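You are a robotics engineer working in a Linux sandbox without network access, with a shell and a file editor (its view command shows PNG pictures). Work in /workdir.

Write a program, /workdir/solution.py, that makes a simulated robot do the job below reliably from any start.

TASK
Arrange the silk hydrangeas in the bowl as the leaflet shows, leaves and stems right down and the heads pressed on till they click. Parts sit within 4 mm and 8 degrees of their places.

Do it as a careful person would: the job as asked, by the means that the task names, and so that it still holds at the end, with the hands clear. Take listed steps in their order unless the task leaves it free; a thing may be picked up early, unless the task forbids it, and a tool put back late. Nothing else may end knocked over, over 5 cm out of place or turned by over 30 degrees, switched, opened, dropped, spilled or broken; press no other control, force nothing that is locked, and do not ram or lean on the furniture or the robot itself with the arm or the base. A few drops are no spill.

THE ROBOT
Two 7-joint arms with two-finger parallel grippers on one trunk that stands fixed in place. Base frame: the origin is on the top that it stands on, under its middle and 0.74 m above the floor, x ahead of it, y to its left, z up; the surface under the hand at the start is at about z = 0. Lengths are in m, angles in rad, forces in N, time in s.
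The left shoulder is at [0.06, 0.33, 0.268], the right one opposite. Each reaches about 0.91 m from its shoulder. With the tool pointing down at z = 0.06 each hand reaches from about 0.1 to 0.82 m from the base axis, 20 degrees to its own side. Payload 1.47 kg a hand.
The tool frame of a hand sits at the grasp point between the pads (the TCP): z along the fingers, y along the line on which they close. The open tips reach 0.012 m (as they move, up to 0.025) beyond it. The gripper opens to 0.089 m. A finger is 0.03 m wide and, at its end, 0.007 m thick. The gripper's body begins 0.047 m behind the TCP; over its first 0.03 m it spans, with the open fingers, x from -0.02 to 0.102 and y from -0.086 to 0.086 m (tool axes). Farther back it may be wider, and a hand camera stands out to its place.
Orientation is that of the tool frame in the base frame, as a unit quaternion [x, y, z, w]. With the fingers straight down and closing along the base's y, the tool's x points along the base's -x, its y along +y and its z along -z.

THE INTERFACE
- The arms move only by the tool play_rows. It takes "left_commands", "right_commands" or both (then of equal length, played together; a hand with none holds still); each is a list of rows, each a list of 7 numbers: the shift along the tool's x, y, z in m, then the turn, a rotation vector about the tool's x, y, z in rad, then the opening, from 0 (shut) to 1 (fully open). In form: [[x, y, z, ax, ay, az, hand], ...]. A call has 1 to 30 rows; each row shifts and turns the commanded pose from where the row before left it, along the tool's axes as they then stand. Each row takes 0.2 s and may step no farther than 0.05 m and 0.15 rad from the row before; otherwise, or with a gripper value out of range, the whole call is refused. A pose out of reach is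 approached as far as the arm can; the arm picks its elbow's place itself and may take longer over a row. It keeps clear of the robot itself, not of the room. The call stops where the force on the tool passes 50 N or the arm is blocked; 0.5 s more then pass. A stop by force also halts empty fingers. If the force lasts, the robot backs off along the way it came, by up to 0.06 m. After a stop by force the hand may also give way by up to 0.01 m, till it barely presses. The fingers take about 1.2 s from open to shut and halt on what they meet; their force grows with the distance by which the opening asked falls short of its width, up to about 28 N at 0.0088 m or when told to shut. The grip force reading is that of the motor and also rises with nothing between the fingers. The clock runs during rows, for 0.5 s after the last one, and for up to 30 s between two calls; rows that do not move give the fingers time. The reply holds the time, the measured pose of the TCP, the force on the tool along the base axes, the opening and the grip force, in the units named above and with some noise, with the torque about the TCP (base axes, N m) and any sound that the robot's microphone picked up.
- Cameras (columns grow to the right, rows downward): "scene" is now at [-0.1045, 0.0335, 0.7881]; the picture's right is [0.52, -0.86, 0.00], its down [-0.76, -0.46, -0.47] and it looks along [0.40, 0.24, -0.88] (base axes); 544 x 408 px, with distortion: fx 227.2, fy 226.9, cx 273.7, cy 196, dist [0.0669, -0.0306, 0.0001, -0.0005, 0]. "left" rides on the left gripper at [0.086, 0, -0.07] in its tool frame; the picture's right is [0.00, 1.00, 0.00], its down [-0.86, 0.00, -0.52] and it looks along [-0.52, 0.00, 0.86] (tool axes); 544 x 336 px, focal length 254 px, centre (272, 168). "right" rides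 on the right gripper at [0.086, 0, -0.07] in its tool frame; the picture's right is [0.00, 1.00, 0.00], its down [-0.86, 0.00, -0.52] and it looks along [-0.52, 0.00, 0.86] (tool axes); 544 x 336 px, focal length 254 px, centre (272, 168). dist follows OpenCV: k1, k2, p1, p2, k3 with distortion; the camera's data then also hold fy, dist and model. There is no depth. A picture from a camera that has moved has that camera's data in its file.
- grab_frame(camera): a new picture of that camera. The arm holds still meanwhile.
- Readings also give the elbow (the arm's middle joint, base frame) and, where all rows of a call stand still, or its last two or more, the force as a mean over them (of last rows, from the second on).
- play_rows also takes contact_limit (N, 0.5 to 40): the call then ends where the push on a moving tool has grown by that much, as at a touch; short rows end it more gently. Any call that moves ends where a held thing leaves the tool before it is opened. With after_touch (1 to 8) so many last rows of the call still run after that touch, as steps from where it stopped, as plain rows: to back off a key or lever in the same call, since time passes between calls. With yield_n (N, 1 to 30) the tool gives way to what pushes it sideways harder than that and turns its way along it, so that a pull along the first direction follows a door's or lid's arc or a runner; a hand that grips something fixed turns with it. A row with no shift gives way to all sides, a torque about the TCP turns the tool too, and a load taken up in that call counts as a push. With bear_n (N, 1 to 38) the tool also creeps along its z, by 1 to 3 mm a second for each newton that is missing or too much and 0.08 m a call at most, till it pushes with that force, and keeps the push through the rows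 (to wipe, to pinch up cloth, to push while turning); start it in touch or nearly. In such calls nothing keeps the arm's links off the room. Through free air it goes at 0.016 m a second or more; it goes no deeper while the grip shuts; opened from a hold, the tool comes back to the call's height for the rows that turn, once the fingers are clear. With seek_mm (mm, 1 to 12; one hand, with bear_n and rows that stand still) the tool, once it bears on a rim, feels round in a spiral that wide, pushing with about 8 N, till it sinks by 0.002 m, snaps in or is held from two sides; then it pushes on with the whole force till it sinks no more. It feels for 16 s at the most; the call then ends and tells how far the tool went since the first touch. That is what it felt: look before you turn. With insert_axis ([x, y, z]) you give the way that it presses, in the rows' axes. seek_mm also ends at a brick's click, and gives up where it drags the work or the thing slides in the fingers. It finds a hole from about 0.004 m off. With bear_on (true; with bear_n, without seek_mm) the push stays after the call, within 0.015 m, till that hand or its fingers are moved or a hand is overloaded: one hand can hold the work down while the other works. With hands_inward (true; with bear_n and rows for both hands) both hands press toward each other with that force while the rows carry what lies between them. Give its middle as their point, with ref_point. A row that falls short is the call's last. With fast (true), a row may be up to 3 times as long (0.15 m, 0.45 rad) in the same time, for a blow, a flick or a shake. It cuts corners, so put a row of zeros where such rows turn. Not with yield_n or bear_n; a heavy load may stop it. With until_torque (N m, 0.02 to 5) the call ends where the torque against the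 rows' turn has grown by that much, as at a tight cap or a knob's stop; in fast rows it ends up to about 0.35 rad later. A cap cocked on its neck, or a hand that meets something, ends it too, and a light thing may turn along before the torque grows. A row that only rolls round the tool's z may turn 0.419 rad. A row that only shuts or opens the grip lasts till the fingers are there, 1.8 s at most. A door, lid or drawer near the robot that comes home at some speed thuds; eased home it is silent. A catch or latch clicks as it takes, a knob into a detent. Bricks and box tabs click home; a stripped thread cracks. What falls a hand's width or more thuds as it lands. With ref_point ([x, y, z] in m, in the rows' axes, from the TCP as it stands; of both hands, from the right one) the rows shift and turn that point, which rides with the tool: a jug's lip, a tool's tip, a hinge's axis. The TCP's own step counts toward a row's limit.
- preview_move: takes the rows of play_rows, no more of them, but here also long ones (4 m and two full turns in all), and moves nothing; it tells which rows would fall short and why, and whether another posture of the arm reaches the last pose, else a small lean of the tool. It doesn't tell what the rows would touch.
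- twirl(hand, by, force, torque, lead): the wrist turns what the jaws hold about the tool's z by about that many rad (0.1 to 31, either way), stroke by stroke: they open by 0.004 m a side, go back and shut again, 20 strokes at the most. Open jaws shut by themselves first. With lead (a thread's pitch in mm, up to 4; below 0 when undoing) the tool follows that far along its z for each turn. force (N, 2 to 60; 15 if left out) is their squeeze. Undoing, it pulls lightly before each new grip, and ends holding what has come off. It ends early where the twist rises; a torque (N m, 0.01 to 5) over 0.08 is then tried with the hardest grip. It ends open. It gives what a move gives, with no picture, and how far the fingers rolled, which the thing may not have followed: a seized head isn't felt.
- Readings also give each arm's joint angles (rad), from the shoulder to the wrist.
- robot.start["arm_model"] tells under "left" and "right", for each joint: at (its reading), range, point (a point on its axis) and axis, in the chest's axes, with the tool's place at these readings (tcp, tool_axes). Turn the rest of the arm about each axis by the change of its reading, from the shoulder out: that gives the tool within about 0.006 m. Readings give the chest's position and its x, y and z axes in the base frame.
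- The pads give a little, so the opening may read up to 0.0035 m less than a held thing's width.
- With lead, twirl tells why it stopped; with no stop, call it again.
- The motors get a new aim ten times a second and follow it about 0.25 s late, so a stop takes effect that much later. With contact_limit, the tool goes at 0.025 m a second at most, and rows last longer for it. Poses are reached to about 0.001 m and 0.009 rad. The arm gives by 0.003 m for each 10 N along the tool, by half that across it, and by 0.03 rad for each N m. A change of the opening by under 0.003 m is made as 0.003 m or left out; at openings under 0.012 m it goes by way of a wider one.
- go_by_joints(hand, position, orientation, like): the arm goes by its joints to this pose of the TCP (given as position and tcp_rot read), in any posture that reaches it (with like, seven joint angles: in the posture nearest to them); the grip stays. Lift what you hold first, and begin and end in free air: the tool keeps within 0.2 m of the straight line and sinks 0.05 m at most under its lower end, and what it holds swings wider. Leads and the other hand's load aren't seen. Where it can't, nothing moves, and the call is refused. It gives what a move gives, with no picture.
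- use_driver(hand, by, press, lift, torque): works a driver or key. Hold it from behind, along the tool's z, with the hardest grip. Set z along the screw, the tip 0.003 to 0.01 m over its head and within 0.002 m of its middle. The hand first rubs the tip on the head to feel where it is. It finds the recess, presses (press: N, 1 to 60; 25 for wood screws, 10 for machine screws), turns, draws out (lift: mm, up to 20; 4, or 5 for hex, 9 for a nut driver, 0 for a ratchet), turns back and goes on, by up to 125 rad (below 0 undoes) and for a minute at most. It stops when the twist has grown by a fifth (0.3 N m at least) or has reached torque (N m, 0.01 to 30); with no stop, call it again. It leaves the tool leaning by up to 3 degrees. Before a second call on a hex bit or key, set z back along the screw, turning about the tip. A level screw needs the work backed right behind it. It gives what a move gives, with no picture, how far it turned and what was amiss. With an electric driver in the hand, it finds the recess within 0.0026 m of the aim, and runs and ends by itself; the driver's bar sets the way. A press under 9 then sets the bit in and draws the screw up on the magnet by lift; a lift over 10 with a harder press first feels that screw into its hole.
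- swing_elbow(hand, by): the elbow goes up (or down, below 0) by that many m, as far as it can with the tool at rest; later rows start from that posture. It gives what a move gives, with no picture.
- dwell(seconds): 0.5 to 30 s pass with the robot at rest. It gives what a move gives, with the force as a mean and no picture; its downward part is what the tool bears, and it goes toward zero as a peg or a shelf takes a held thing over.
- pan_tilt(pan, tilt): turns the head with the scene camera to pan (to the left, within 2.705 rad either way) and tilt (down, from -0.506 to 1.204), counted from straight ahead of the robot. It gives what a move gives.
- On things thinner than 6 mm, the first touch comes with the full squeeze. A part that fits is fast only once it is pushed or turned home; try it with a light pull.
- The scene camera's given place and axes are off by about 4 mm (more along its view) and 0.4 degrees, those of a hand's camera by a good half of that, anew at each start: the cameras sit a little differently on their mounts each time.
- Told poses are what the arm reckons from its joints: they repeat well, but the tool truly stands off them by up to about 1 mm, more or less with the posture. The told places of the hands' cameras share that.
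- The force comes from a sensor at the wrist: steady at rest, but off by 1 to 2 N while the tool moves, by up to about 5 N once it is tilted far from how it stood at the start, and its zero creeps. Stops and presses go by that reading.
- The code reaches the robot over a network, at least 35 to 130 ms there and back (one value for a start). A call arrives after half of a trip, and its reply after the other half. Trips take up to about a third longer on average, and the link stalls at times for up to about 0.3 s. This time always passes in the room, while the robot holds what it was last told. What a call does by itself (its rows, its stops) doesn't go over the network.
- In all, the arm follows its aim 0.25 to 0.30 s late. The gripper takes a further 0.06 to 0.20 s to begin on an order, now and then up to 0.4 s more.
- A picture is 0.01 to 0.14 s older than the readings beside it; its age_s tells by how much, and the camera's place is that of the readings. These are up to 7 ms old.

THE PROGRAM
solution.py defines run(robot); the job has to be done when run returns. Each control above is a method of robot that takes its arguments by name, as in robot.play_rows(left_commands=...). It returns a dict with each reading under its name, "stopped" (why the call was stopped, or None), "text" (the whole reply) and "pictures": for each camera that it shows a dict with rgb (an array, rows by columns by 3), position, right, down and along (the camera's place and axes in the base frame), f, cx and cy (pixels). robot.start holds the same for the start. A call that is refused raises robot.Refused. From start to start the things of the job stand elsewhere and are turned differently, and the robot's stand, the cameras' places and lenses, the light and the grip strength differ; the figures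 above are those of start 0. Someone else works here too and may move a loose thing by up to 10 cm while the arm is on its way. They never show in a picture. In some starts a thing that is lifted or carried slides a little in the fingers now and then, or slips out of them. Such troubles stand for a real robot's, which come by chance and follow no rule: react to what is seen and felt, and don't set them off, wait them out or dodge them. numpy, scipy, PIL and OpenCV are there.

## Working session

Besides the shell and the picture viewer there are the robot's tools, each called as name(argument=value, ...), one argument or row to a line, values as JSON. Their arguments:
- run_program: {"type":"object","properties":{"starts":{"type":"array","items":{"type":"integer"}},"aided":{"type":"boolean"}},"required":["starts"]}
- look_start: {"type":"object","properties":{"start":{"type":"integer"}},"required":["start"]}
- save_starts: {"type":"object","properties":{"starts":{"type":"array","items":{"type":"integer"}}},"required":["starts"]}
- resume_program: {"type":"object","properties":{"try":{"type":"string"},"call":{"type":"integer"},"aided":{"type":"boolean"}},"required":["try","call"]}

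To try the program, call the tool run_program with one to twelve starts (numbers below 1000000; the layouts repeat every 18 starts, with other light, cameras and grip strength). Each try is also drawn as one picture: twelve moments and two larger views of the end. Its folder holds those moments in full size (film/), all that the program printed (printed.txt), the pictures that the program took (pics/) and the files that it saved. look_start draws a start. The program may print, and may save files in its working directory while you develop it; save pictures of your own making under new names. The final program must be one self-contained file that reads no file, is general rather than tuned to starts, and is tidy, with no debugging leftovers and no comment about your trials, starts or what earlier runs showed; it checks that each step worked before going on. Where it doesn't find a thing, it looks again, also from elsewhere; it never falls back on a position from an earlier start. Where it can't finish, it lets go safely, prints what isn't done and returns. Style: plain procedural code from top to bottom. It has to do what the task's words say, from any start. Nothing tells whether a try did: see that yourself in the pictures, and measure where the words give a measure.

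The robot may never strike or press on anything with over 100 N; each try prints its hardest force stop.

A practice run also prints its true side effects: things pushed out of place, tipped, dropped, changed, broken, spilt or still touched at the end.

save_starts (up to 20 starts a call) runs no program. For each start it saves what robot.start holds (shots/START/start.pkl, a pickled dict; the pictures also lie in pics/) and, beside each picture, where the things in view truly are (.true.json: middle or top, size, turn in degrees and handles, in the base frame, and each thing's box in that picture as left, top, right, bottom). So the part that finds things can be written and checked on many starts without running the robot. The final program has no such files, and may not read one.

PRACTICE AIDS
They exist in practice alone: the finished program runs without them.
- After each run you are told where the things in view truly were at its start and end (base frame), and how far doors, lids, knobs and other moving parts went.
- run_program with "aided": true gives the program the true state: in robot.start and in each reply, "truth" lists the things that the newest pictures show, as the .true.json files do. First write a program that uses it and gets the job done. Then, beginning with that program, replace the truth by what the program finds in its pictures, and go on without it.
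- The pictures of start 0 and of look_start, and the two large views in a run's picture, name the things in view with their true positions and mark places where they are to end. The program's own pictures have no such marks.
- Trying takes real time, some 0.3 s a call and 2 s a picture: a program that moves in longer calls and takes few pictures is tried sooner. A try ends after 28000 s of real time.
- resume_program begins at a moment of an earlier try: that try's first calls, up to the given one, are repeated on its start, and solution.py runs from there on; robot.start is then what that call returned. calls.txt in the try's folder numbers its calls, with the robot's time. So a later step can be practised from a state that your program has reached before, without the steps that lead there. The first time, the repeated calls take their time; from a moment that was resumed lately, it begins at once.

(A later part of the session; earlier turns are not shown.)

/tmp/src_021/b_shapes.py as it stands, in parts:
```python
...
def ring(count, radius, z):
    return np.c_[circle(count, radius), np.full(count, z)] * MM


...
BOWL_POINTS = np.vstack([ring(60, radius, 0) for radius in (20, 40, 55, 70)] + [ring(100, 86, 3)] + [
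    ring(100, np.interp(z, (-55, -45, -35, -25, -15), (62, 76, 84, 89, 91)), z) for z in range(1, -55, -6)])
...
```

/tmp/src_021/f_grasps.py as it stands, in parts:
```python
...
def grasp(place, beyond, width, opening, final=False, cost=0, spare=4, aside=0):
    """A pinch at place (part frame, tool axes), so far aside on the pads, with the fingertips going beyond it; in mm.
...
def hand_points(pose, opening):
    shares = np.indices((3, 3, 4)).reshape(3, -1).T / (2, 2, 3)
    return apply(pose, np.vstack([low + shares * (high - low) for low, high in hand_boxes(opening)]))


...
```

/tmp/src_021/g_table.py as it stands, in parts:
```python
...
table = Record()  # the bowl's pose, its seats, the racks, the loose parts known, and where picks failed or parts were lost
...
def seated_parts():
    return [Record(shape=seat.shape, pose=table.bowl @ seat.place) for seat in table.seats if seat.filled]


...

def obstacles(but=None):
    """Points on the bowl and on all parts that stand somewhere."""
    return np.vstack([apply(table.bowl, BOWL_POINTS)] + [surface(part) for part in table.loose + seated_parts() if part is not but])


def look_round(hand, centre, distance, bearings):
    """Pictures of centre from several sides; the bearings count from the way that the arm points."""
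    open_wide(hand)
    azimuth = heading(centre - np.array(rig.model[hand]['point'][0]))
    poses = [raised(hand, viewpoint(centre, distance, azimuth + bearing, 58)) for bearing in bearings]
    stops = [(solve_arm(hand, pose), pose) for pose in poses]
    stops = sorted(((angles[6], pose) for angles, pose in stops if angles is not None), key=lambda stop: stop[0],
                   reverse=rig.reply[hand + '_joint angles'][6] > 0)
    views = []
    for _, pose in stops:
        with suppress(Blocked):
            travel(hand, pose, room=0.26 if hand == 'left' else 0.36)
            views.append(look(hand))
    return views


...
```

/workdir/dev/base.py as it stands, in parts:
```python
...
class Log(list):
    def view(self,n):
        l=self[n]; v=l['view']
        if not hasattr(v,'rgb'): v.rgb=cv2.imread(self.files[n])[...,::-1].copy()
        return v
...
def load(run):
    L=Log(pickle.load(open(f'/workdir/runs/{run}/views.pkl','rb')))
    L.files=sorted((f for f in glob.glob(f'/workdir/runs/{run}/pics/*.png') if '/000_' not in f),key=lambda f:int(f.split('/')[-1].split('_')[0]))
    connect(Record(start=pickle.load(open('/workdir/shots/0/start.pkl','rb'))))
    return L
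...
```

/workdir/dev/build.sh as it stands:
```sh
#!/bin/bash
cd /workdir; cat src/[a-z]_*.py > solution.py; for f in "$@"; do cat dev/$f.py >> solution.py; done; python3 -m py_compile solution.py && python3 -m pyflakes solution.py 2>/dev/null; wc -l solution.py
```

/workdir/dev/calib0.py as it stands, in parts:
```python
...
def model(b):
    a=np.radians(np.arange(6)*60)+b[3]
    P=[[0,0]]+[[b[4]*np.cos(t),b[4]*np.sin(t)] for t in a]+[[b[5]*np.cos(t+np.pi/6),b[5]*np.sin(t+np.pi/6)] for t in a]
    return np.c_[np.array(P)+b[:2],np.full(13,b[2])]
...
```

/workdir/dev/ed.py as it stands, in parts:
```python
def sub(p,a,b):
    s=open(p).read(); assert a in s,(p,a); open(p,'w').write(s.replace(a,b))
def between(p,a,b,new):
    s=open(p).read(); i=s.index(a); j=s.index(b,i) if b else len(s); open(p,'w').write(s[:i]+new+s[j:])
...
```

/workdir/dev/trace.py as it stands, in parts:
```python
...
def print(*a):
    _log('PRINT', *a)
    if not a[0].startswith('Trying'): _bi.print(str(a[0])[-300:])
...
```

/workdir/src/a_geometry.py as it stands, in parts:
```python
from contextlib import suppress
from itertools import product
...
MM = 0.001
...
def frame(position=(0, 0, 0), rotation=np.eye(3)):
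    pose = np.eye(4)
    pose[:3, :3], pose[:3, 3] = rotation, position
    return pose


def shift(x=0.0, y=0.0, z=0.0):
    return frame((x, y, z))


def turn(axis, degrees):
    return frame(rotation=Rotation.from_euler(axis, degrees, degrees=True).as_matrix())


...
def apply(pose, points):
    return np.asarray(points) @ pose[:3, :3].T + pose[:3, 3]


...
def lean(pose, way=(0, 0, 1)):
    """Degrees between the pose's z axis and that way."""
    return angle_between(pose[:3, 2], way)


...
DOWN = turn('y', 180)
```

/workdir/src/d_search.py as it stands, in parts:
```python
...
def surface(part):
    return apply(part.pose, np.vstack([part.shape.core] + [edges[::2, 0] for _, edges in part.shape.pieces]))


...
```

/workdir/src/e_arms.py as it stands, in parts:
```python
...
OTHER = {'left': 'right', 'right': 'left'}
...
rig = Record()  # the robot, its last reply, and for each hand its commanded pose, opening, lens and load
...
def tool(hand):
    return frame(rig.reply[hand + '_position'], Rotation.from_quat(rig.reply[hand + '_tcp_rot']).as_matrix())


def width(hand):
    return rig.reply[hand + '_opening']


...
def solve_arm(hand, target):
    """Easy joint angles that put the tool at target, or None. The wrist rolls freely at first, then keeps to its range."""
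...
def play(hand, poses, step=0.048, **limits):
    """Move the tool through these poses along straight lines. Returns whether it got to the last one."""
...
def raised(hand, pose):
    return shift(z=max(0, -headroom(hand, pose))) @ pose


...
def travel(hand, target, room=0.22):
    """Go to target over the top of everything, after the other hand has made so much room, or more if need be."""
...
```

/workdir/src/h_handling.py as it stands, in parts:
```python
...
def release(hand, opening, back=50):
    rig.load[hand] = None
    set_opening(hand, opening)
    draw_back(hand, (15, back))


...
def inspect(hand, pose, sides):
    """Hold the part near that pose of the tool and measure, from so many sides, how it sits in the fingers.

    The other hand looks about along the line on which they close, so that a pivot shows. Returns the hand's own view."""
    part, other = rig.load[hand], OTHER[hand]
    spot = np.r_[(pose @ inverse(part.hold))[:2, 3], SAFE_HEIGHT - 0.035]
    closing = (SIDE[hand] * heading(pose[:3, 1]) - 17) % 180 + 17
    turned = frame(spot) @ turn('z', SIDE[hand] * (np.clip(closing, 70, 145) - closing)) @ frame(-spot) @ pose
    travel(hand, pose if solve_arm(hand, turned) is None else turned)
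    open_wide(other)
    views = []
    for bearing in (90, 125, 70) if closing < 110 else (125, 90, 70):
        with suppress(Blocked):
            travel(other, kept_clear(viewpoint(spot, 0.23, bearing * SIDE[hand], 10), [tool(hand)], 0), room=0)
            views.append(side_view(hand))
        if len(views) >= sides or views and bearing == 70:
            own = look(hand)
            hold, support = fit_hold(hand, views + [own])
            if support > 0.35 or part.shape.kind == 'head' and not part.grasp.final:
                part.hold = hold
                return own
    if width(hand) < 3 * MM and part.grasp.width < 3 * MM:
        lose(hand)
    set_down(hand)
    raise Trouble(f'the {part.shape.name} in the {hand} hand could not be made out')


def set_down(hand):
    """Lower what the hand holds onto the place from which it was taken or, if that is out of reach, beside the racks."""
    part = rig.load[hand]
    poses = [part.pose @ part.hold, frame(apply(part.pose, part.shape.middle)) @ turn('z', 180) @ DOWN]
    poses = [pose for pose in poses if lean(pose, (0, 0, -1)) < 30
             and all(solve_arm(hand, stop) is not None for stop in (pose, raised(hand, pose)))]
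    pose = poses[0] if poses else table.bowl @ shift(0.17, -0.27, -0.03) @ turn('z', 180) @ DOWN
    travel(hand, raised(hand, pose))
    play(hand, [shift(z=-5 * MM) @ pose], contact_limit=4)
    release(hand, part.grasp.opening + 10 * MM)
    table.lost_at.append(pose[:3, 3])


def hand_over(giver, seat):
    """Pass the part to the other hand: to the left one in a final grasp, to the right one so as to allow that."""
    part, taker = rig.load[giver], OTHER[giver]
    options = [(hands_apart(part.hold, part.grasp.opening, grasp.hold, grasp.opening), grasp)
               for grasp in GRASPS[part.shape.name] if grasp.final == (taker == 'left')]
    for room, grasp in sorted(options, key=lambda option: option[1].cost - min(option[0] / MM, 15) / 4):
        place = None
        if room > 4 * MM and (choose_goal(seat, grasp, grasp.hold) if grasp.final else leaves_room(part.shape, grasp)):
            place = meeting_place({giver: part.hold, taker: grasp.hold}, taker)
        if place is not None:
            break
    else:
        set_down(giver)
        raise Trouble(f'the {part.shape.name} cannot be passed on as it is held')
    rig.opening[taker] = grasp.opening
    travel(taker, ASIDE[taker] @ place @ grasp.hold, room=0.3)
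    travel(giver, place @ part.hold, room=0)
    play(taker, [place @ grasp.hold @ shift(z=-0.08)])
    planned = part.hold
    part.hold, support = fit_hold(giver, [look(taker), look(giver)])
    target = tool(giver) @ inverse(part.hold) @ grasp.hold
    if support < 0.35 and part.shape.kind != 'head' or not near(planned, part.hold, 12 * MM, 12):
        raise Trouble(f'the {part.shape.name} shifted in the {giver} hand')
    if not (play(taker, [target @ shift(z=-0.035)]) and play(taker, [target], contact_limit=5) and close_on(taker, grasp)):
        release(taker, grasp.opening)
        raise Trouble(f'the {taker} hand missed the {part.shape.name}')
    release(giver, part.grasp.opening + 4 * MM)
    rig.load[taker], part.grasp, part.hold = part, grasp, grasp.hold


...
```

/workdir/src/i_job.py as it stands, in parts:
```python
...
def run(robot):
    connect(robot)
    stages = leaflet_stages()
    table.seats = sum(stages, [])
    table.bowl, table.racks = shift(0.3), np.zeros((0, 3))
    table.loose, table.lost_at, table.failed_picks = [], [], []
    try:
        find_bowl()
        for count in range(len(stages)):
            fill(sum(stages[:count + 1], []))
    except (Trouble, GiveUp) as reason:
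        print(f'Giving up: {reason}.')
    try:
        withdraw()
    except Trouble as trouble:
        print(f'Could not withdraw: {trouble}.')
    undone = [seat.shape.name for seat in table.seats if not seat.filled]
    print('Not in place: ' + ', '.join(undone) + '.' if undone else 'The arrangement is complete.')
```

```bash
cd /workdir; cat dev/trace.py; cat dev/x_leaf.py
```

```text
# ======== debug tracer (not part of the final program)
import sys as _sys, time as _time, pickle as _pickle, traceback as _tb, builtins as _bi, copy as _copy, os as _os
np.set_printoptions(precision=1, suppress=True, linewidth=220)
_TMAX = 1000
_LOG = open('out.txt', 'w', buffering=1); _V = []; _S = Record(truth=[], n=0)
def _log(*a): _LOG.write('%6.1f ' % rig.reply['t'] + ' '.join(str(x) for x in a) + '\n')
def print(*a):
    _log('PRINT', *a)
    if not a[0].startswith('Trying'): _bi.print(str(a[0])[-300:])
def _who(d=2): 
    f = _sys._getframe(d)
    while f.f_code.co_name in ('w', '<genexpr>', '<lambda>', '<listcomp>', 'refit', 'side_view'): f = f.f_back
    return f.f_code.co_name
def _d(a, b):
    s = untwist(inverse(a) @ b); return np.r_[s[:3] * 1000, np.degrees(s[3:])]
_CEN = {'leaf': (0.0447, 0, 0.0219), 'long stem': (0, 0, 0.0525), 'short stem': (0, 0, 0.0345)}
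def _tr(shape, pose):
    c = apply(pose, _CEN.get(shape.name, (0, 0, 0.025)))
    T = [t for t in _S.truth if 'centre' in t and t['name'] != 'leaflet' and all(w in t['name'] for w in shape.name.split())]
    if not T: return ''
    t = min(T, key=lambda t: np.linalg.norm(t['centre'] - c))
    return 'ERR %s tilt %.1f/%s' % ((c - t['centre']) * 1000, lean(pose), t.get('tilt')) if np.linalg.norm(t['centre'] - c) < 0.03 else 'no truth'
def _wrap(name, after=None, before=None):
    f = globals()[name]
    def w(*a, **k):
        if before: before(*a, **k)
        r = f(*a, **k)
        if after: after(r, *a, **k)
        return r
    globals()[name] = w
def look(hand):
    r = rig.robot.grab_frame(camera=hand); v = view_of(r['pictures'][hand], hand); _S.truth = r.get('truth') or []
    v.n = _S.n; _S.n += 1
    p = rig.load[holder()] if holder() else None
    _V.append(dict(view=Record(**{k: x for k, x in vars(v).items() if k != 'rgb'}), hand=hand, who=_who(), truth=_S.truth, t=rig.reply['t'],
                   reply={k: x for k, x in rig.reply.items() if k not in ('pictures', 'truth', 'arm_model')}, bowl=table.bowl, racks=table.racks,
                   load=p and (holder(), p.shape.name, p.hold, p.grasp), loose=[(q.shape.name, q.pose) for q in table.loose],
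                   seated=[(s.shape.name, s.place, table.bowl @ s.place) for s in table.seats if s.filled]))
    _pickle.dump(_V, open('views.pkl', 'wb'))
    return v
def _extra():
    return [l[:140] for l in rig.reply['text'].split('\n') if not l.startswith(('t:', 'left_', 'right_', 'chest', 'head pan')) and 'joints allow' not in l and 'as much as was asked' not in l and 'stops so far' not in l]
def _play(r, hand, poses, **k):
    if not r and 'contact_limit' not in k and not near(poses[-1], tool(hand), 0.006, 2) or _extra() or (k.get('contact_limit') and not r and _who(3) != 'sink'):
        _log('  play', _who(3), hand, r, k, _d(poses[-1], tool(hand)), np.array(rig.reply[hand + '_force']), _extra())
_wrap('play', _play)
_wrap('swing', lambda r, hand, t, g: (not r or _extra()) and _log('  swing', hand, r, _d(t, tool(hand)), _extra()))
_wrap('calibrate', lambda r, *a: _log('calibrate', r[0][:3, 3] * 1000, '%.2f' % heading(r[0][:3, 0]), '%.2f' % r[1], rig.lens['right'].offset[:3, 3] * 1000, rig.lens['left'].cast * 100, rig.lens['right'].cast * 100))
_wrap('find_foam', lambda r, v: _log('foam', r[1], r[0] is not None and r[0][:3, 3] * 1000))
_wrap('survey', before=lambda c: _log('survey', c * 1000, 'view', _S.n, 'cpu %.0f' % _time.process_time()))
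_wrap('find_parts', lambda r, v, shape, count, *a: r and [_log('   found', shape.name, '%.2f' % p.support, apply(p.pose, shape.middle) * 1000, '%.0f' % lean(p.pose), _tr(shape, p.pose)) for p in r])
_wrap('choose_pick', lambda r, seat: _log('PICK', seat.shape.name, r and (r.hand, ([g is r.grasp for g in GRASPS[seat.shape.name]] + [True]).index(True), r.skew, (apply(r.part.pose, seat.shape.middle) * 1000).round().tolist(), 'tilt %.0f' % lean(pick_pose(r.part, r.grasp, r.skew), (0, 0, -1)))))
_wrap('refit', lambda r, shape, pose, views, *a: _who(3) not in ('find_parts', 'still_there') and _log('   refit', _who(3), 'v%d' % views[-1].n, len(views), '%.2f' % r[1], _d(pose @ frame(shape.middle), r[0] @ frame(shape.middle)), _tr(shape, r[0])))
_wrap('close_on', lambda r, hand, g: _log('   close', hand, r, '%.1f' % (width(hand) * 1000), rig.reply[hand + '_grip_force'], np.array(rig.reply[hand + '_force'])))
def _hold(r, hand, views, *a, **k):
    p = rig.load[hand]
    _log('   hold', _who(3), 'v%d' % views[-1].n, len(views), '%.2f' % r[1], _d(inverse(p.hold), inverse(r[0])), _tr(p.shape, rig.lens[hand].offset @ tool(hand) @ inverse(r[0])))
_wrap('fit_hold', _hold)
_wrap('sink', lambda r, t, f, *a: _log('   sink', f, 'high %.1f' % (r[0] * 1000), r[1], (tool('left') - t)[:2, 3] * 1000, np.array(rig.reply['left_force']), bool(rig.reply['stopped'])))
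_wrap('ease_in', lambda r, t: _log('   ease', 'high %.1f' % (r * 1000), (tool('left') - t)[:2, 3] * 1000, 'tilt %.1f' % gap(tool('left'), t)[1], np.array(rig.reply['left_force']), _extra()))
_wrap('release', before=lambda h, *o: _who(3) == 'put_in' and _log('   release', np.array(rig.reply['left_force'])))
_wrap('hand_over', None, lambda g, s: _log('HANDOVER', g))
_wrap('put_in', before=lambda seat, goal, view: _log('  put_in', (seat.place[:3, 3] * 1000).round().tolist(), 'yaw %.0f' % heading(-(goal @ rig.load['left'].hold)[:3, 0])))
_wrap('set_down', before=lambda h: _log('SET_DOWN', h))
_fit = fit
def fit(*a, **k):
    _S.last = _fit(*a, **k); return _S.last
_wrap('check_seat', lambda r, s, v, *a: (_who(3) != 'check_bowl' or (s.filled != _S.was) or s.filled and _S.last[1] < 0.3) and _log('   seat', s.shape.name, s.filled, 'v%d' % v[-1].n, '%.2f' % _S.last[1], _d(table.bowl @ s.place, _S.last[0]), _tr(s.shape, table.bowl @ s.place)), before=lambda s, *a: setattr(_S, 'was', s.filled))
_wrap('way_out', lambda r, *a: _log('   way_out', r * 1000))
_wrap('bowl_in_place', lambda r, v: r or _log('   BOWL?', 'v%d' % v.n, '%.2f' % _S.last[1], _d(table.bowl, _S.last[0])))
_wrap('check_bowl', lambda r: _log('CHECK_BOWL v%d' % _S.n, table.bowl[:3, 3] * 1000, '%.2f' % heading(table.bowl[:3, 0]), [(t['centre'], t['yaw']) for t in _S.truth if t['name'] == 'flower bowl']))
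_run = run
class _Proxy:
    def __init__(self, robot): self._r = robot
    def __getattr__(self, n):
        f = getattr(self._r, n)
        if n not in ('go_by_joints', 'play_rows'): return f
        def g(**k):
            if rig.reply['t'] > _TMAX: raise SystemError('time')
            try: return f(**k)
            except self._r.Refused as e:
                _log('  REFUSED', n, str(e)[:200]); raise
        return g
def run(robot):
    try: _run(_Proxy(robot))
    except Exception: print(_tb.format_exc())
    _log('END cpu %.0f' % _time.process_time())

_TMAX = 1100
_inspect = inspect
_D = Record(rng=None, seen=[])
def inspect(hand, pose, sides):
    part = rig.load[hand]; kind = part.shape.kind
    if _D.rng is None:
        _D.rng = np.random.default_rng(int(rig.robot.start['pictures']['left']['rgb'].sum()))
        _D.plan = _D.rng.choice(6, 4, replace=False)
    index = sum(s.filled for s in table.seats if s.shape.kind == kind)
    if kind == "leaf" and index in _D.plan and (kind, index) not in _D.seen:
        _D.seen.append((kind, index))
        share = _D.rng.choice([0, 0, 0.05, 0.1, 0.2, 0.3, 0.45, 0.7])
        start, end = rig.aim[hand], raised(hand, pose)
        if share:
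            make_way(OTHER[hand], end, 0.25)
            play(hand, [frame(start[:3, 3] + share * (end - start)[:3, 3], start[:3, :3])])
        step = (rig.aim[hand][:3, :3].T @ unit((end - start)[:3, 3] * (1, 1, 0)) * (0.02 if share > 0.15 else 0)).tolist()
        wide = (width(hand) + 12 * MM) / FULL_OPENING
        _log('DROP', part.shape.name, index, share, tool(hand)[:3, 3] * 1000)
        rig.reply = rig.robot.play_rows(**{hand + '_commands': [step + [0, 0, 0, wide]] * 3})
        take_reply(rig.robot.play_rows(**{hand + '_commands': [[0] * 7]}))
        rig.aim[hand] = tool(hand)
    return _inspect(hand, pose, sides)
_fill = fill
def fill(seats):
    _fill(seats)
    table.seats = seats
    raise GiveUp('leaves done')
```

```bash
cd /workdir; ls runs/021_start158 runs/021_start158/film | head -40; grep -h "robot's body" runs/*/out.txt | cut -c1-150 | wc -l; grep -l "robot's body" runs/*/out.txt; sed -n 1,45p runs/021_start158/out.txt | cut -c1-200
```

```text
runs/021_start158:
calls.txt
film
film.png
out.txt
pics
printed.txt
solution.py
views.pkl

runs/021_start158/film:
00_0s.png
01_20s.png
02_40s.png
03_57s.png
04_75s.png
05_96s.png
06_108s.png
07_129s.png
08_160s.png
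09_190s.png
10_213s.png
11_250s.png
65
runs/013_start8/out.txt
runs/015_start13/out.txt
runs/018_start104/out.txt
runs/018_start86/out.txt
runs/019_start112/out.txt
runs/019_start113/out.txt
runs/019_start118/out.txt
runs/020_start127/out.txt
runs/020_start131/out.txt
runs/020_start134/out.txt
runs/020_start135/out.txt
runs/020_start139/out.txt
runs/020_start140/out.txt
runs/020_start142/out.txt
runs/021_start148/out.txt
runs/021_start158/out.txt
runs/021_start161/out.txt
   1.8 foam 0.8982698917388916 [296. 292.  76.]
  19.5 foam 0.8986003994941711 [296. 288.  72.]
  19.5 calibrate [296.2 288.6  72.9] -0.05 0.99 [-0.3  0.   0. ] [-0.2 -1.4] [ 1.9 -2.9]
  19.5 survey [356.2 -31.4  72.9] view 6 cpu 1
  29.7    found leaf 0.79 [264.9  32.4  51. ] 4 ERR [ 0.1  0.4 -1.4] tilt 3.7/4
  29.7    found leaf 0.79 [264.5 -95.1  50.3] 3 ERR [-0.4  0.9 -2. ] tilt 3.2/4
  29.7    found leaf 0.79 [376.5  32.3  50.8] 3 ERR [-0.4  0.3 -1.6] tilt 3.5/4
  29.7    found leaf 0.79 [264.7 -31.3  51. ] 4 ERR [-0.   0.8 -1.4] tilt 4.0/4
  29.7    found leaf 0.75 [376.5 -95.3  50.3] 4 ERR [-0.4  0.8 -2.1] tilt 3.6/4
  29.7    found leaf 0.74 [376.3 -31.5  50.6] 3 ERR [-0.5  0.4 -1.8] tilt 3.4/4
  29.7    found long stem 0.61 [401.6  98.1  96.1] 0 ERR [-0.3 -0.1 -1.4] tilt 0.3/0
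  29.7    found short stem 0.56 [371.7  98.2  60.5] 1 ERR [-0.2  0.2 -1. ] tilt 0.6/0
  29.7    found short stem 0.56 [311.8  98.1  60.5] 1 ERR [-0.1  0.2 -1. ] tilt 0.7/0
  29.7    found short stem 0.54 [252.   98.2  60.6] 1 ERR [ 0.   0.3 -0.9] tilt 0.8/0
  29.7    found short stem 0.53 [341.7  98.2  60.7] 1 ERR [-0.5  0.4 -0.8] tilt 1.3/0
  29.7    found short stem 0.52 [281.9  98.2  60.3] 0 ERR [-0.1  0.2 -1.2] tilt 0.4/0
  29.7 PICK leaf ('left', 1, 0, [265.0, -31.0, 51.0], 'tilt 6')
  46.3    refit pick_up v10 1 0.69 [-0.1 -0.3 -0.3 -0.1 -0.4 -0.3] ERR [-0.   1.2 -1.7] tilt 3.6/4
  46.3    refit pick_up v10 5 0.78 [-0.1 -0.1 -0.1  0.1 -0.2 -0.1] ERR [ 0.   0.9 -1.5] tilt 3.8/4
  50.9    close left True 10.8 28.1 [-0.6 -0.3  0.2]
  55.6 DROP leaf 0 0.7 [261.8 214.5 251.6]
  59.0 PRINT Trying again: the leaf slipped out of the left hand.
  68.1 CHECK_BOWL v14 [296.2 288.6  72.9] -0.05 []
  68.1 survey [249.6 274.  250.8] view 14 cpu 11
  77.6    found leaf 0.86 [135.8 284.9   7.8] 180 ERR [-0.2  1.6 -0.1] tilt 179.6/179
  77.6 PICK leaf ('right', 102, 0, [136.0, 285.0, 8.0], 'tilt 0')
  82.9   REFUSED go_by_joints it found no way there; nothing moved
  82.9   swing right False [359.3 462.6 -13.2   1.6   0.1 154.2] []
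  84.2   REFUSED go_by_joints it found no way there; nothing moved
  84.2   swing right False [359.2 462.5 -13.1   1.6   0.1 154.2] []
  87.0   REFUSED go_by_joints it found no way there; nothing moved
  87.0   swing right False [ 484.   489.  -129.9    0.2    0.4  154. ] []
  88.8   REFUSED go_by_joints it found no way there; nothing moved
  88.8   swing right False [ 483.6  488.9 -129.6    0.3    0.6  154. ] []
  88.8 PRINT Trying again: the right hand cannot get there.
  88.8 PICK leaf ('right', 99, 0, [136.0, 285.0, 8.0], 'tilt 0')
  88.8   REFUSED go_by_joints it found no way there; nothing moved
  88.8   swing right False [-488.9  483.6 -129.5    0.2   -0.5 -116. ] []
  88.8   REFUSED go_by_joints it found no way there; nothing moved
  88.8   swing right False [-488.9  483.6 -129.5    0.2   -0.5 -116. ] []
  88.8   REFUSED go_by_joints it found no way there; nothing moved
  88.8   swing right False [-488.9  483.6 -129.5    0.2   -0.5 -116. ] []
  88.8   REFUSED go_by_joints it found no way there; nothing moved
  88.8   swing right False [-488.9  483.6 -129.5    0.2   -0.5 -116. ] []
  88.8 PRINT Trying again: the right hand cannot get there.
```

View /workdir/runs/021_start158/film/11_250s.png

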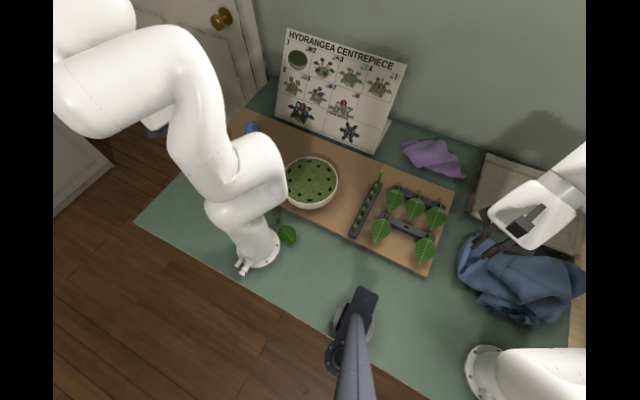

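```bash
cd /workdir; grep -h "robot's body" runs/*/out.txt | awk '{print $3,$4}' | sort | uniq -c; cat runs/021_start158/calls.txt | sed -n 40,60p | cut -c1-200
```

```text
      1 -0.1 0
      1 -0.1 45
      1 -0.114 0
      1 -0.114 45
      1 -0.114 90
      1 -0.13 0
      1 -0.13 45
      1 -0.13 90
      1 0.0 0
      1 0.0 45
      1 0.0 90
      1 0.2 0
      1 0.2 45
      1 0.2 90
      1 0.28 45
      1 0.28 90
      1 0.45 90
      2 left False
      8 make_way left
     27 make_way right
      2 pick_up left
      2 pick_up right
      7 travel left
40 68.1 s go_by_joints
41 68.2 s grab_frame
42 70.6 s go_by_joints
43 70.6 s grab_frame
44 73.0 s go_by_joints
45 73.0 s grab_frame
46 75.1 s go_by_joints
47 75.2 s grab_frame
48 77.6 s go_by_joints
49 77.6 s grab_frame
50 82.9 s play_rows
51 84.2 s play_rows
52 85.4 s play_rows
53 87.0 s play_rows
54 88.8 s play_rows
55 93.5 s play_rows
56 93.5 s grab_frame
57 96.1 s go_by_joints
58 96.2 s grab_frame
59 98.6 s go_by_joints
60 98.7 s grab_frame
```

```bash
cd /workdir; grep -n "PICK leaf ('right', 126" runs/021_start148/out.txt | head; awk '$1>=455 && $1<=560' runs/021_start148/out.txt | cut -c1-260 | head -60; tail -22 runs/021_start148/out.txt | cut -c1-260
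```

```text
193: 449.4 PICK leaf ('right', 126, 0, [92.0, 241.0, 6.0], 'tilt 40')
 455.9    refit pick_up v76 1 0.88 [-0.2 -0.5 -1.1  0.5 -0.2  0. ] ERR [-0.7  0.5 -1. ] tilt 179.0/179
 455.9    refit pick_up v76 3 0.92 [-0.1 -0.4  0.2  0.2 -0.2 -0.3] ERR [-0.6  0.4 -2.3] tilt 179.0/179
 461.6    close right True 3.9 25.5 [0.3 0.1 0.4]
 461.6    way_out [  0.8 -19.3  23. ]
 465.9   play pick_up right False {'step': 0.015} [-81.8   2.4  98.4  -0.1  -0.    0. ] [0.2 0.3 0.2] ['right hand out of reach, approached as far as the arm can: row 4 (row 4: the arm would meet the other arm; short by 0.008 m and 0.0 rad)']
 465.9 DROP leaf 5 0.0 [ 53.8 209.3 123.7]
 469.4   play swing right False {} [-82.1   1.8  98.1   0.    0.    0. ] [0.2 0.3 0.4] ['right hand out of reach, approached as far as the arm can: row 1 (row 1: the arm would meet the other arm; short by 0.043 m and 0.0 rad)']
 470.3   play swing right False {} [-164.5    3.4  196.5    0.     0.     0. ] [0.2 0.3 0.1] ['right hand out of reach, approached as far as the arm can: row 1 (row 1: the arm would meet the other arm; short by 0.043 m and 0.0 rad)']
 480.1    hold inspect v79 3 0.00 [-0.  0.  0. -0. -0.  0.] no truth
 484.7    hold inspect v81 4 0.00 [-0. -0. -0.  0. -0.  0.] no truth
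 484.7 SET_DOWN right
 491.1   play travel right False {} [10.5 13.4  0.5 -0.2 -0.2 -0.7] [0.  0.1 0.3] ['right hand out of reach, approached as far as the arm can: row 11 (row 11: the arm would meet the other arm; short by 0.018 m and 0.017 rad)']
 492.1   REFUSED go_by_joints it found no way there; nothing moved
 492.1   swing right False [11.  13.9  0.6 -0.2 -0.2 -0.7] []
 500.8   play travel right False {} [ 3.5  6.5  0.1  0.2  0.1 -0.2] [-0.1  0.1  0.1] ['right hand out of reach, approached as far as the arm can: row 14 (row 14: the arm would meet the other arm; short by 0.007 m and 0.0 rad)']
 501.7   play make_way left False {} [-22.4 -11.6  26.3   0.1   0.1   0. ] [-0.2  0.2  0.1] ['left hand out of reach, approached as far as the arm can: row 1 (row 1: the arm would meet the other arm; short by 0.006 m and 0.0 rad)']
 501.7   REFUSED go_by_joints it found no way there; nothing moved
 501.7   swing left False [ -24.6   36.5   58.7  -46.4  -32.7 -102.4] ['left hand out of reach, approached as far as the arm can: row 1 (row 1: the arm would meet the other arm; short by 0.006 m and 0.0 rad)']
 501.7   REFUSED go_by_joints it found no way there; nothing moved
 501.7   swing left False [ -24.6   36.5   58.7  -46.4  -32.7 -102.4] ['left hand out of reach, approached as far as the arm can: row 1 (row 1: the arm would meet the other arm; short by 0.006 m and 0.0 rad)']
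 505.1   REFUSED go_by_joints it found no way there; nothing moved
 505.1   swing left False [  30.6  312.   -51.2    0.3   -0.1 -110.2] []
 505.1   REFUSED go_by_joints it found no way there; nothing moved
 505.1   swing left False [  30.6  312.   -51.2    0.3   -0.1 -110.2] []
 505.1 PRINT Trying again: the left hand cannot get there.
 513.3    hold inspect v84 3 0.00 [ 0. -0. -0.  0.  0.  0.] no truth
 517.9    hold inspect v86 4 0.00 [-0. -0. -0.  0.  0.  0.] no truth
 517.9 SET_DOWN right
 524.4   play travel right False {} [10.6 14.   0.4 -0.5  0.  -0.9] [-0.3  0.4  0.2] ['right hand out of reach, approached as far as the arm can: row 11 (row 11: the arm would meet the other arm; short by 0.018 m and 0.017 rad)']
 525.4   REFUSED go_by_joints it found no way there; nothing moved
 525.4   swing right False [11.4 13.8  0.3 -0.3  0.  -0.9] []
 534.4   play travel right False {} [ 3.5  6.6 -1.2 -0.1 -0.3 -0.1] [0.1 0.1 0.5] ['right hand out of reach, approached as far as the arm can: row 14 (row 14: the arm would meet the other arm; short by 0.007 m and 0.0 rad)']
 535.5   play make_way left False {} [-14.9  -8.3  16.7   0.1  -0.1   0. ] [ 0.1 -0.2  0.3] ['left hand out of reach, approached as far as the arm can: row 2 (row 2: the arm would meet the other arm; short by 0.024 m and 0.0 rad)']
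 535.5   REFUSED go_by_joints it found no way there; nothing moved
 535.5   swing left False [ -26.2   23.9   57.8  -46.5  -32.7 -102.3] ['left hand out of reach, approached as far as the arm can: row 2 (row 2: the arm would meet the other arm; short by 0.024 m and 0.0 rad)']
 535.5   REFUSED go_by_joints it found no way there; nothing moved
 535.5   swing left False [ -26.2   23.9   57.8  -46.5  -32.7 -102.3] ['left hand out of reach, approached as far as the arm can: row 2 (row 2: the arm would meet the other arm; short by 0.024 m and 0.0 rad)']
 539.7   REFUSED go_by_joints it found no way there; nothing moved
 539.7   swing left False [  29.8  311.2  -48.3   -0.1   -0.1 -110.2] []
 539.7   REFUSED go_by_joints it found no way there; nothing moved
 539.7   swing left False [  29.8  311.2  -48.3   -0.1   -0.1 -110.2] []
 539.7 PRINT Trying again: the left hand cannot get there.
 553.1 CHECK_BOWL v90 [297.  288.1  72.6] -0.03 []
 999.9   play travel right False {} [ 3.7  7.7  0.4  0.1  0.  -0.2] [0.5 0.1 0.6] ['right hand out of reach, approached as far as the arm can: row 14 (row 14: the arm would meet the other arm; short by 0.007 m and 0.0 rad)']
1001.0   play make_way left False {} [-15.7  -8.2  18.5   0.   -0.   -0. ] [ 0.3 -0.6 -0.3] ['left hand out of reach, approached as far as the arm can: row 2 (row 2: the arm would meet the other arm; short by 0.025 m and 0.0 rad)']
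1001.0   REFUSED go_by_joints it found no way there; nothing moved
1001.0   swing left False [ -25.    25.6   58.6  -46.7  -32.7 -102.3] ['left hand out of reach, approached as far as the arm can: row 2 (row 2: the arm would meet the other arm; short by 0.025 m and 0.0 rad)']
1001.0   REFUSED go_by_joints it found no way there; nothing moved
1001.0   swing left False [ -25.    25.6   58.6  -46.7  -32.7 -102.3] ['left hand out of reach, approached as far as the arm can: row 2 (row 2: the arm would meet the other arm; short by 0.025 m and 0.0 rad)']
1005.2   REFUSED go_by_joints it found no way there; nothing moved
1005.2   swing left False [  30.   311.9  -50.     0.3   -0.1 -110.2] []
1005.2   REFUSED go_by_joints it found no way there; nothing moved
1005.2   swing left False [  30.   311.9  -50.     0.3   -0.1 -110.2] []
1005.2 PRINT Trying again: the left hand cannot get there.
1005.2 PRINT Giving up: there were too many failed attempts.
1005.2 SET_DOWN right
1008.4   play travel right False {} [ 3.3  6.7  0.1  0.1  0.  -0.2] [0.4 0.3 0.9] ['right hand out of reach, approached as far as the arm can: row 1 (row 1: the arm would meet the other arm; short by 0.007 m and 0.0 rad)']
1009.4   REFUSED go_by_joints it found no way there; nothing moved
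1009.4   swing right False [ 3.3  6.8  0.2  0.1  0.  -0.2] []
1019.1   play travel right False {} [ 1.2  9.3  0.3 -0.3  0.  -0.1] [0.3 0.1 0.3] ['right hand out of reach, approached as far as the arm can: row 14 (row 14: the arm would meet the other arm; short by 0.007 m and 0.0 rad)']
1020.1   REFUSED go_by_joints it found no way there; nothing moved
1020.1   swing right False [ 1.   9.2  0.  -0.3  0.  -0.2] []
1020.1 PRINT Could not withdraw: the right hand cannot get there.
1020.1 PRINT Not in place: leaf, long stem, short stem, short stem, short stem, short stem, short stem, short stem, white head, white head, white head, blue head, blue head, blue head, pink head.
1020.1 END cpu 52
```

```bash
cd /workdir; for d in runs/021_*; do echo -n "$d: "; grep PRINT $d/out.txt | grep -v slipped | cut -c14-70 | sort | uniq -c | tr '\n' ';' | sed 's/Trying again: //g; s/  */ /g'; echo; done
```

```text
runs/021_start144:  1 Giving up: leaves done.; 1 The arrangement is complete.; 3 the leaf was not gripped.;
runs/021_start145:  1 Giving up: leaves done.; 1 The arrangement is complete.;
runs/021_start146:  1 Giving up: leaves done.; 1 The arrangement is complete.;
runs/021_start147:  1 Giving up: leaves done.; 1 The arrangement is complete.;
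runs/021_start148:  1 Could not withdraw: the right hand cannot get there.; 1 Giving up: there were too many failed attempts.; 1 Not in place: leaf, long stem, short stem, short stem, sh; 1 the leaf was not gripped.; 14 the left hand cannot get there.; 5 the right hand cannot get there.;
runs/021_start150:  1 Giving up: leaves done.; 1 The arrangement is complete.; 1 the leaf shifted in the fingers.; 3 the leaf was not gripped.;
runs/021_start154:  1 Giving up: leaves done.; 1 The arrangement is complete.; 2 the leaf was not gripped.;
runs/021_start156:  1 Giving up: leaves done.; 1 The arrangement is complete.; 2 the leaf shifted in the fingers.;
runs/021_start157:  1 Giving up: leaves done.; 1 The arrangement is complete.; 1 the leaf was not gripped.;
runs/021_start158:  1 Giving up: there were too many failed attempts.; 1 Not in place: leaf, leaf, leaf, leaf, leaf, leaf, long st; 3 the leaf was not gripped.; 12 the right hand cannot get there.;
runs/021_start159:  1 Giving up: leaves done.; 1 The arrangement is complete.; 1 the leaf in the right hand could not be mad;
runs/021_start161:  1 Giving up: leaves done.; 1 The arrangement is complete.; 1 the leaf was not gripped.;
```

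```bash
cd /workdir; dev/build.sh >/dev/null; cat dev/base.py | head -50; cat > dev/u39.py <<'EOF'
exec(open('/workdir/dev/base.py').read())
for run, n, short in (('021_start158',24,30),('021_start158',30,28),('021_start158',33,30.6),('021_start148',73,94),('021_start148',76,0)):
    L = load(run); v = L.view(n)
    pose = v.tool @ shift(z=0.15 - short*MM)
    P = hand_points(pose, 0.02)
    P = P[P[:,2] < 0.27]
    d = np.hypot(P[:,0]-0.06, P[:,1]-0.33)
    i = np.argmin(d)
    print(run, n, 'tcp', pose[:3,3].round(3), 'z', pose[:3,2].round(2), 'x', pose[:3,0].round(2), 'min d %.3f' % d[i], P[i].round(3), 'tcp d %.3f' % np.hypot(*(pose[:2,3]-(0.06,0.33))), 'low', d[P[:,2]<0.08].min().round(3) if (P[:,2]<0.08).any() else None)
EOF
python3 dev/u39.py; python3 -c "
import pickle; s=pickle.load(open('shots/0/start.pkl','rb')); print(s['arm_model']['left']['point'], s['chest position'])"
```

```text
import pickle, sys, time, glob
for f in sorted(glob.glob('/workdir/src/[a-z]_*.py')): exec(compile(open(f).read(), f, 'exec'))
np.set_printoptions(precision=1, suppress=True, linewidth=170)
def stack(ims,cols):
    H=max(i.shape[0] for i in ims); W=max(i.shape[1] for i in ims)
    ims=[cv2.copyMakeBorder(i,0,H-i.shape[0]+3,0,W-i.shape[1]+3,0) for i in ims]
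    while len(ims)%cols: ims.append(np.zeros_like(ims[0]))
    return np.vstack([np.hstack(ims[i:i+cols]) for i in range(0,len(ims),cols)])
def draw(view, items, at=None, half=70, scale=3, reach=2, label=''):
    """items: (pieces, pose)"""
    if at is None: M=np.array([[-scale,0,scale*543],[0,-scale,scale*335]],float); size=(int(544*scale),int(336*scale))
    else:
        c=project(view,np.array(at)); M=np.array([[-scale,0,scale*(c[0]+half)],[0,-scale,scale*(c[1]+half)]],float); size=(int(2*half*scale),)*2
    im=cv2.warpAffine(view.rgb[...,::-1].copy(),M,size,flags=cv2.INTER_CUBIC)
    for pieces,pose in items:
      for colour,edges in pieces:
        pts,out,pix,found=find_edges(view,colour,edges,pose,reach)
        for a,b,f in zip(project(view,apply(pose,pts)),pix,found):
            a=M@np.r_[a,1]; b=M@np.r_[b,1]
            cv2.circle(im,tuple(np.round(a).astype(int)),1 if scale>1.6 else 0,(0,255,255) if f and np.hypot(*(a-b))<1.2*scale else (0,0,255),-1)
    cv2.putText(im,label,(2,14),0,0.5,(255,255,0))
    return im
def old(run):
    L=pickle.load(open(f'/workdir/runs/{run}/log.pkl','rb'))
    connect(Record(start=pickle.load(open('/workdir/shots/0/start.pkl','rb'))))
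    L=[l for l in L if l['cam']!='scene']
    for l in L: rig.reply=l['read']; l['view']=view_of(l['pic'],l['cam'])
    V=[l['view'] for l in L if l['tag']=='bowl']
    bowl,m=find_foam(V[:2])
    for v in (V[0],V[-1]): balance_colours(v,bowl)
    bowl=turn_to_holes(V,bowl)
    bowl,s=calibrate(V,bowl)
    return L,bowl,(m,s)
SHAPES={s.name:s for s in (LEAF,LONG_STEM,SHORT_STEM,WHITE_HEAD,BLUE_HEAD,PINK_HEAD)}
class Log(list):
    def view(self,n):
        l=self[n]; v=l['view']
        if not hasattr(v,'rgb'): v.rgb=cv2.imread(self.files[n])[...,::-1].copy()
        return v
    def at(self,n):
        l=self[n]; rig.reply=l['reply']; table.bowl=l['bowl']
        for m in self: rig.lens[m['hand']]=m['view'].lens
        rig.load={'left':None,'right':None}
        if l['load']:
            h,name,hold,g=l['load']; rig.load[h]=Record(shape=SHAPES[name],hold=hold,grasp=g)
        table.loose=[Record(shape=SHAPES[a],pose=p) for a,p in l['loose']]
        table.seats=sum(leaflet_stages(),[]); table.lost_at=[]
        for s in table.seats: s.filled=any(a==s.shape.name and np.allclose(pl,s.place) for a,pl,p in l['seated'])
        pass; table.failed_picks=[]; table.racks=l.get('racks',np.zeros((0,3)))
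        return self.view(n)
021_start158 24 tcp [0.2 0.3 0.1] z [-0.4 -0.  -0.9] x [-0.8  0.4  0.3] min d 0.043 [0.1 0.4 0.2] tcp d 0.112 low 0.085
021_start158 30 tcp [0.2 0.3 0.1] z [-0.6  0.3 -0.8] x [-0.7  0.3  0.7] min d 0.069 [0.1 0.3 0.2] tcp d 0.114 low 0.084
021_start158 33 tcp [0.2 0.3 0.1] z [-0.1 -0.6 -0.8] x [ 0.3  0.7 -0.6] min d 0.059 [0.1 0.4 0.1] tcp d 0.097 low 0.068
021_start148 73 tcp [0.1 0.2 0.1] z [-0.   0.6 -0.8] x [ 0.  -0.8 -0.6] min d 0.135 [0.1 0.2 0.1] tcp d 0.162 low None
021_start148 76 tcp [0.1 0.2 0.1] z [-0.   0.6 -0.8] x [-0.   0.8  0.6] min d 0.058 [0.1 0.3 0.2] tcp d 0.102 low 0.074
[[0.06, 0.33, 0.0], [0.06, 0.33, 0.0], [-0.005, 0.27, 0.2794], [0.0382, 0.2956, 0.2949], [0.3348, 0.481, 0.264], [0.3348, 0.481, 0.264], [0.3986, 0.5222, 0.167]] [-0.0002, -0.0001, 0.2679]
```

```bash
cd /workdir; cat > /tmp/e1.py <<'EOF'
exec(open('/workdir/dev/ed.py').read())
sub(A, 'from contextlib import suppress', '''"""Arrange silk hydrangeas in the bowl as the leaflet shows: the leaves, then the stems, then the heads.

The hand cameras find the bowl and the loose parts by fitting their outlines. The left hand picks each part up, or gets
it from the right hand if it lies badly. The other camera measures how the part sits in the fingers. It is then put in
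by feel, and a look at the seat checks the result. A step that fails is taken up again from what the cameras show.
"""
from contextlib import suppress''')
between(G, 'def obstacles(but=None):', 'def look_round(', '''def obstacles(but=None):
    """Points on the bowl, on the feet of the arms and on all parts that stand somewhere."""
    feet = [ring(36, 58, z) + rig.model[hand]['point'][0] for hand in OTHER for z in range(0, 200, 12)]
    parts = [surface(part) for part in table.loose + seated_parts() if part is not but]
    return np.vstack([apply(table.bowl, BOWL_POINTS)] + feet + parts)


''')
sub(H, "    if width(hand) < 3 * MM and part.grasp.width < 3 * MM:\n", "    if width(hand) < 3 * MM:\n")
between(H, 'def set_down(hand):', 'def hand_over(', '''def set_down(hand):
    """Lower what the hand holds onto the place from which it was taken, else beside the racks, else where it is."""
    part, upright = rig.load[hand], turn('z', 180) @ DOWN
    for pose in (part.pose @ part.hold, frame(apply(part.pose, part.shape.middle)) @ upright,
                 table.bowl @ shift(0.17, -0.27, -0.03) @ upright):
        if lean(pose, (0, 0, -1)) < 30 and solve_arm(hand, pose) is not None:
            with suppress(Blocked):
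                travel(hand, raised(hand, pose))
                break
    else:
        pose = shift(z=-tool(hand)[2, 3]) @ tool(hand)
    play(hand, [shift(z=-5 * MM) @ pose], contact_limit=4)
    release(hand, part.grasp.opening + 10 * MM)
    table.lost_at.append(pose[:3, 3])


''')
sub(I, "table.bowl, table.racks = shift(0.3), np.zeros((0, 3))", "table.bowl, table.racks = np.eye(4), np.zeros((0, 3))")
EOF
cat dev/ed.py; python3 /tmp/e1.py; sed -n '/^def obstacles/,/^def look_round/p' src/g_table.py; sed -n '/^def set_down/,/^def hand_over/p' src/h_handling.py; dev/build.sh trace
```

```text
def sub(p,a,b):
    s=open(p).read(); assert a in s,(p,a); open(p,'w').write(s.replace(a,b))
def between(p,a,b,new):
    s=open(p).read(); i=s.index(a); j=s.index(b,i) if b else len(s); open(p,'w').write(s[:i]+new+s[j:])
A,B,C,D,E_,F,G,H,I=['/workdir/src/'+n+'.py' for n in 'a_geometry b_shapes c_vision d_search e_arms f_grasps g_table h_handling i_job'.split()]
T='/workdir/dev/trace.py'
def obstacles(but=None):
    """Points on the bowl, on the feet of the arms and on all parts that stand somewhere."""
    feet = [ring(36, 58, z) + rig.model[hand]['point'][0] for hand in OTHER for z in range(0, 200, 12)]
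    parts = [surface(part) for part in table.loose + seated_parts() if part is not but]
    return np.vstack([apply(table.bowl, BOWL_POINTS)] + feet + parts)


def look_round(hand, centre, distance, bearings):
def set_down(hand):
    """Lower what the hand holds onto the place from which it was taken, else beside the racks, else where it is."""
    part, upright = rig.load[hand], turn('z', 180) @ DOWN
    for pose in (part.pose @ part.hold, frame(apply(part.pose, part.shape.middle)) @ upright,
                 table.bowl @ shift(0.17, -0.27, -0.03) @ upright):
        if lean(pose, (0, 0, -1)) < 30 and solve_arm(hand, pose) is not None:
            with suppress(Blocked):
                travel(hand, raised(hand, pose))
                break
    else:
        pose = shift(z=-tool(hand)[2, 3]) @ tool(hand)
    play(hand, [shift(z=-5 * MM) @ pose], contact_limit=4)
    release(hand, part.grasp.opening + 10 * MM)
    table.lost_at.append(pose[:3, 3])


def hand_over(giver, seat):
1593 solution.py
```

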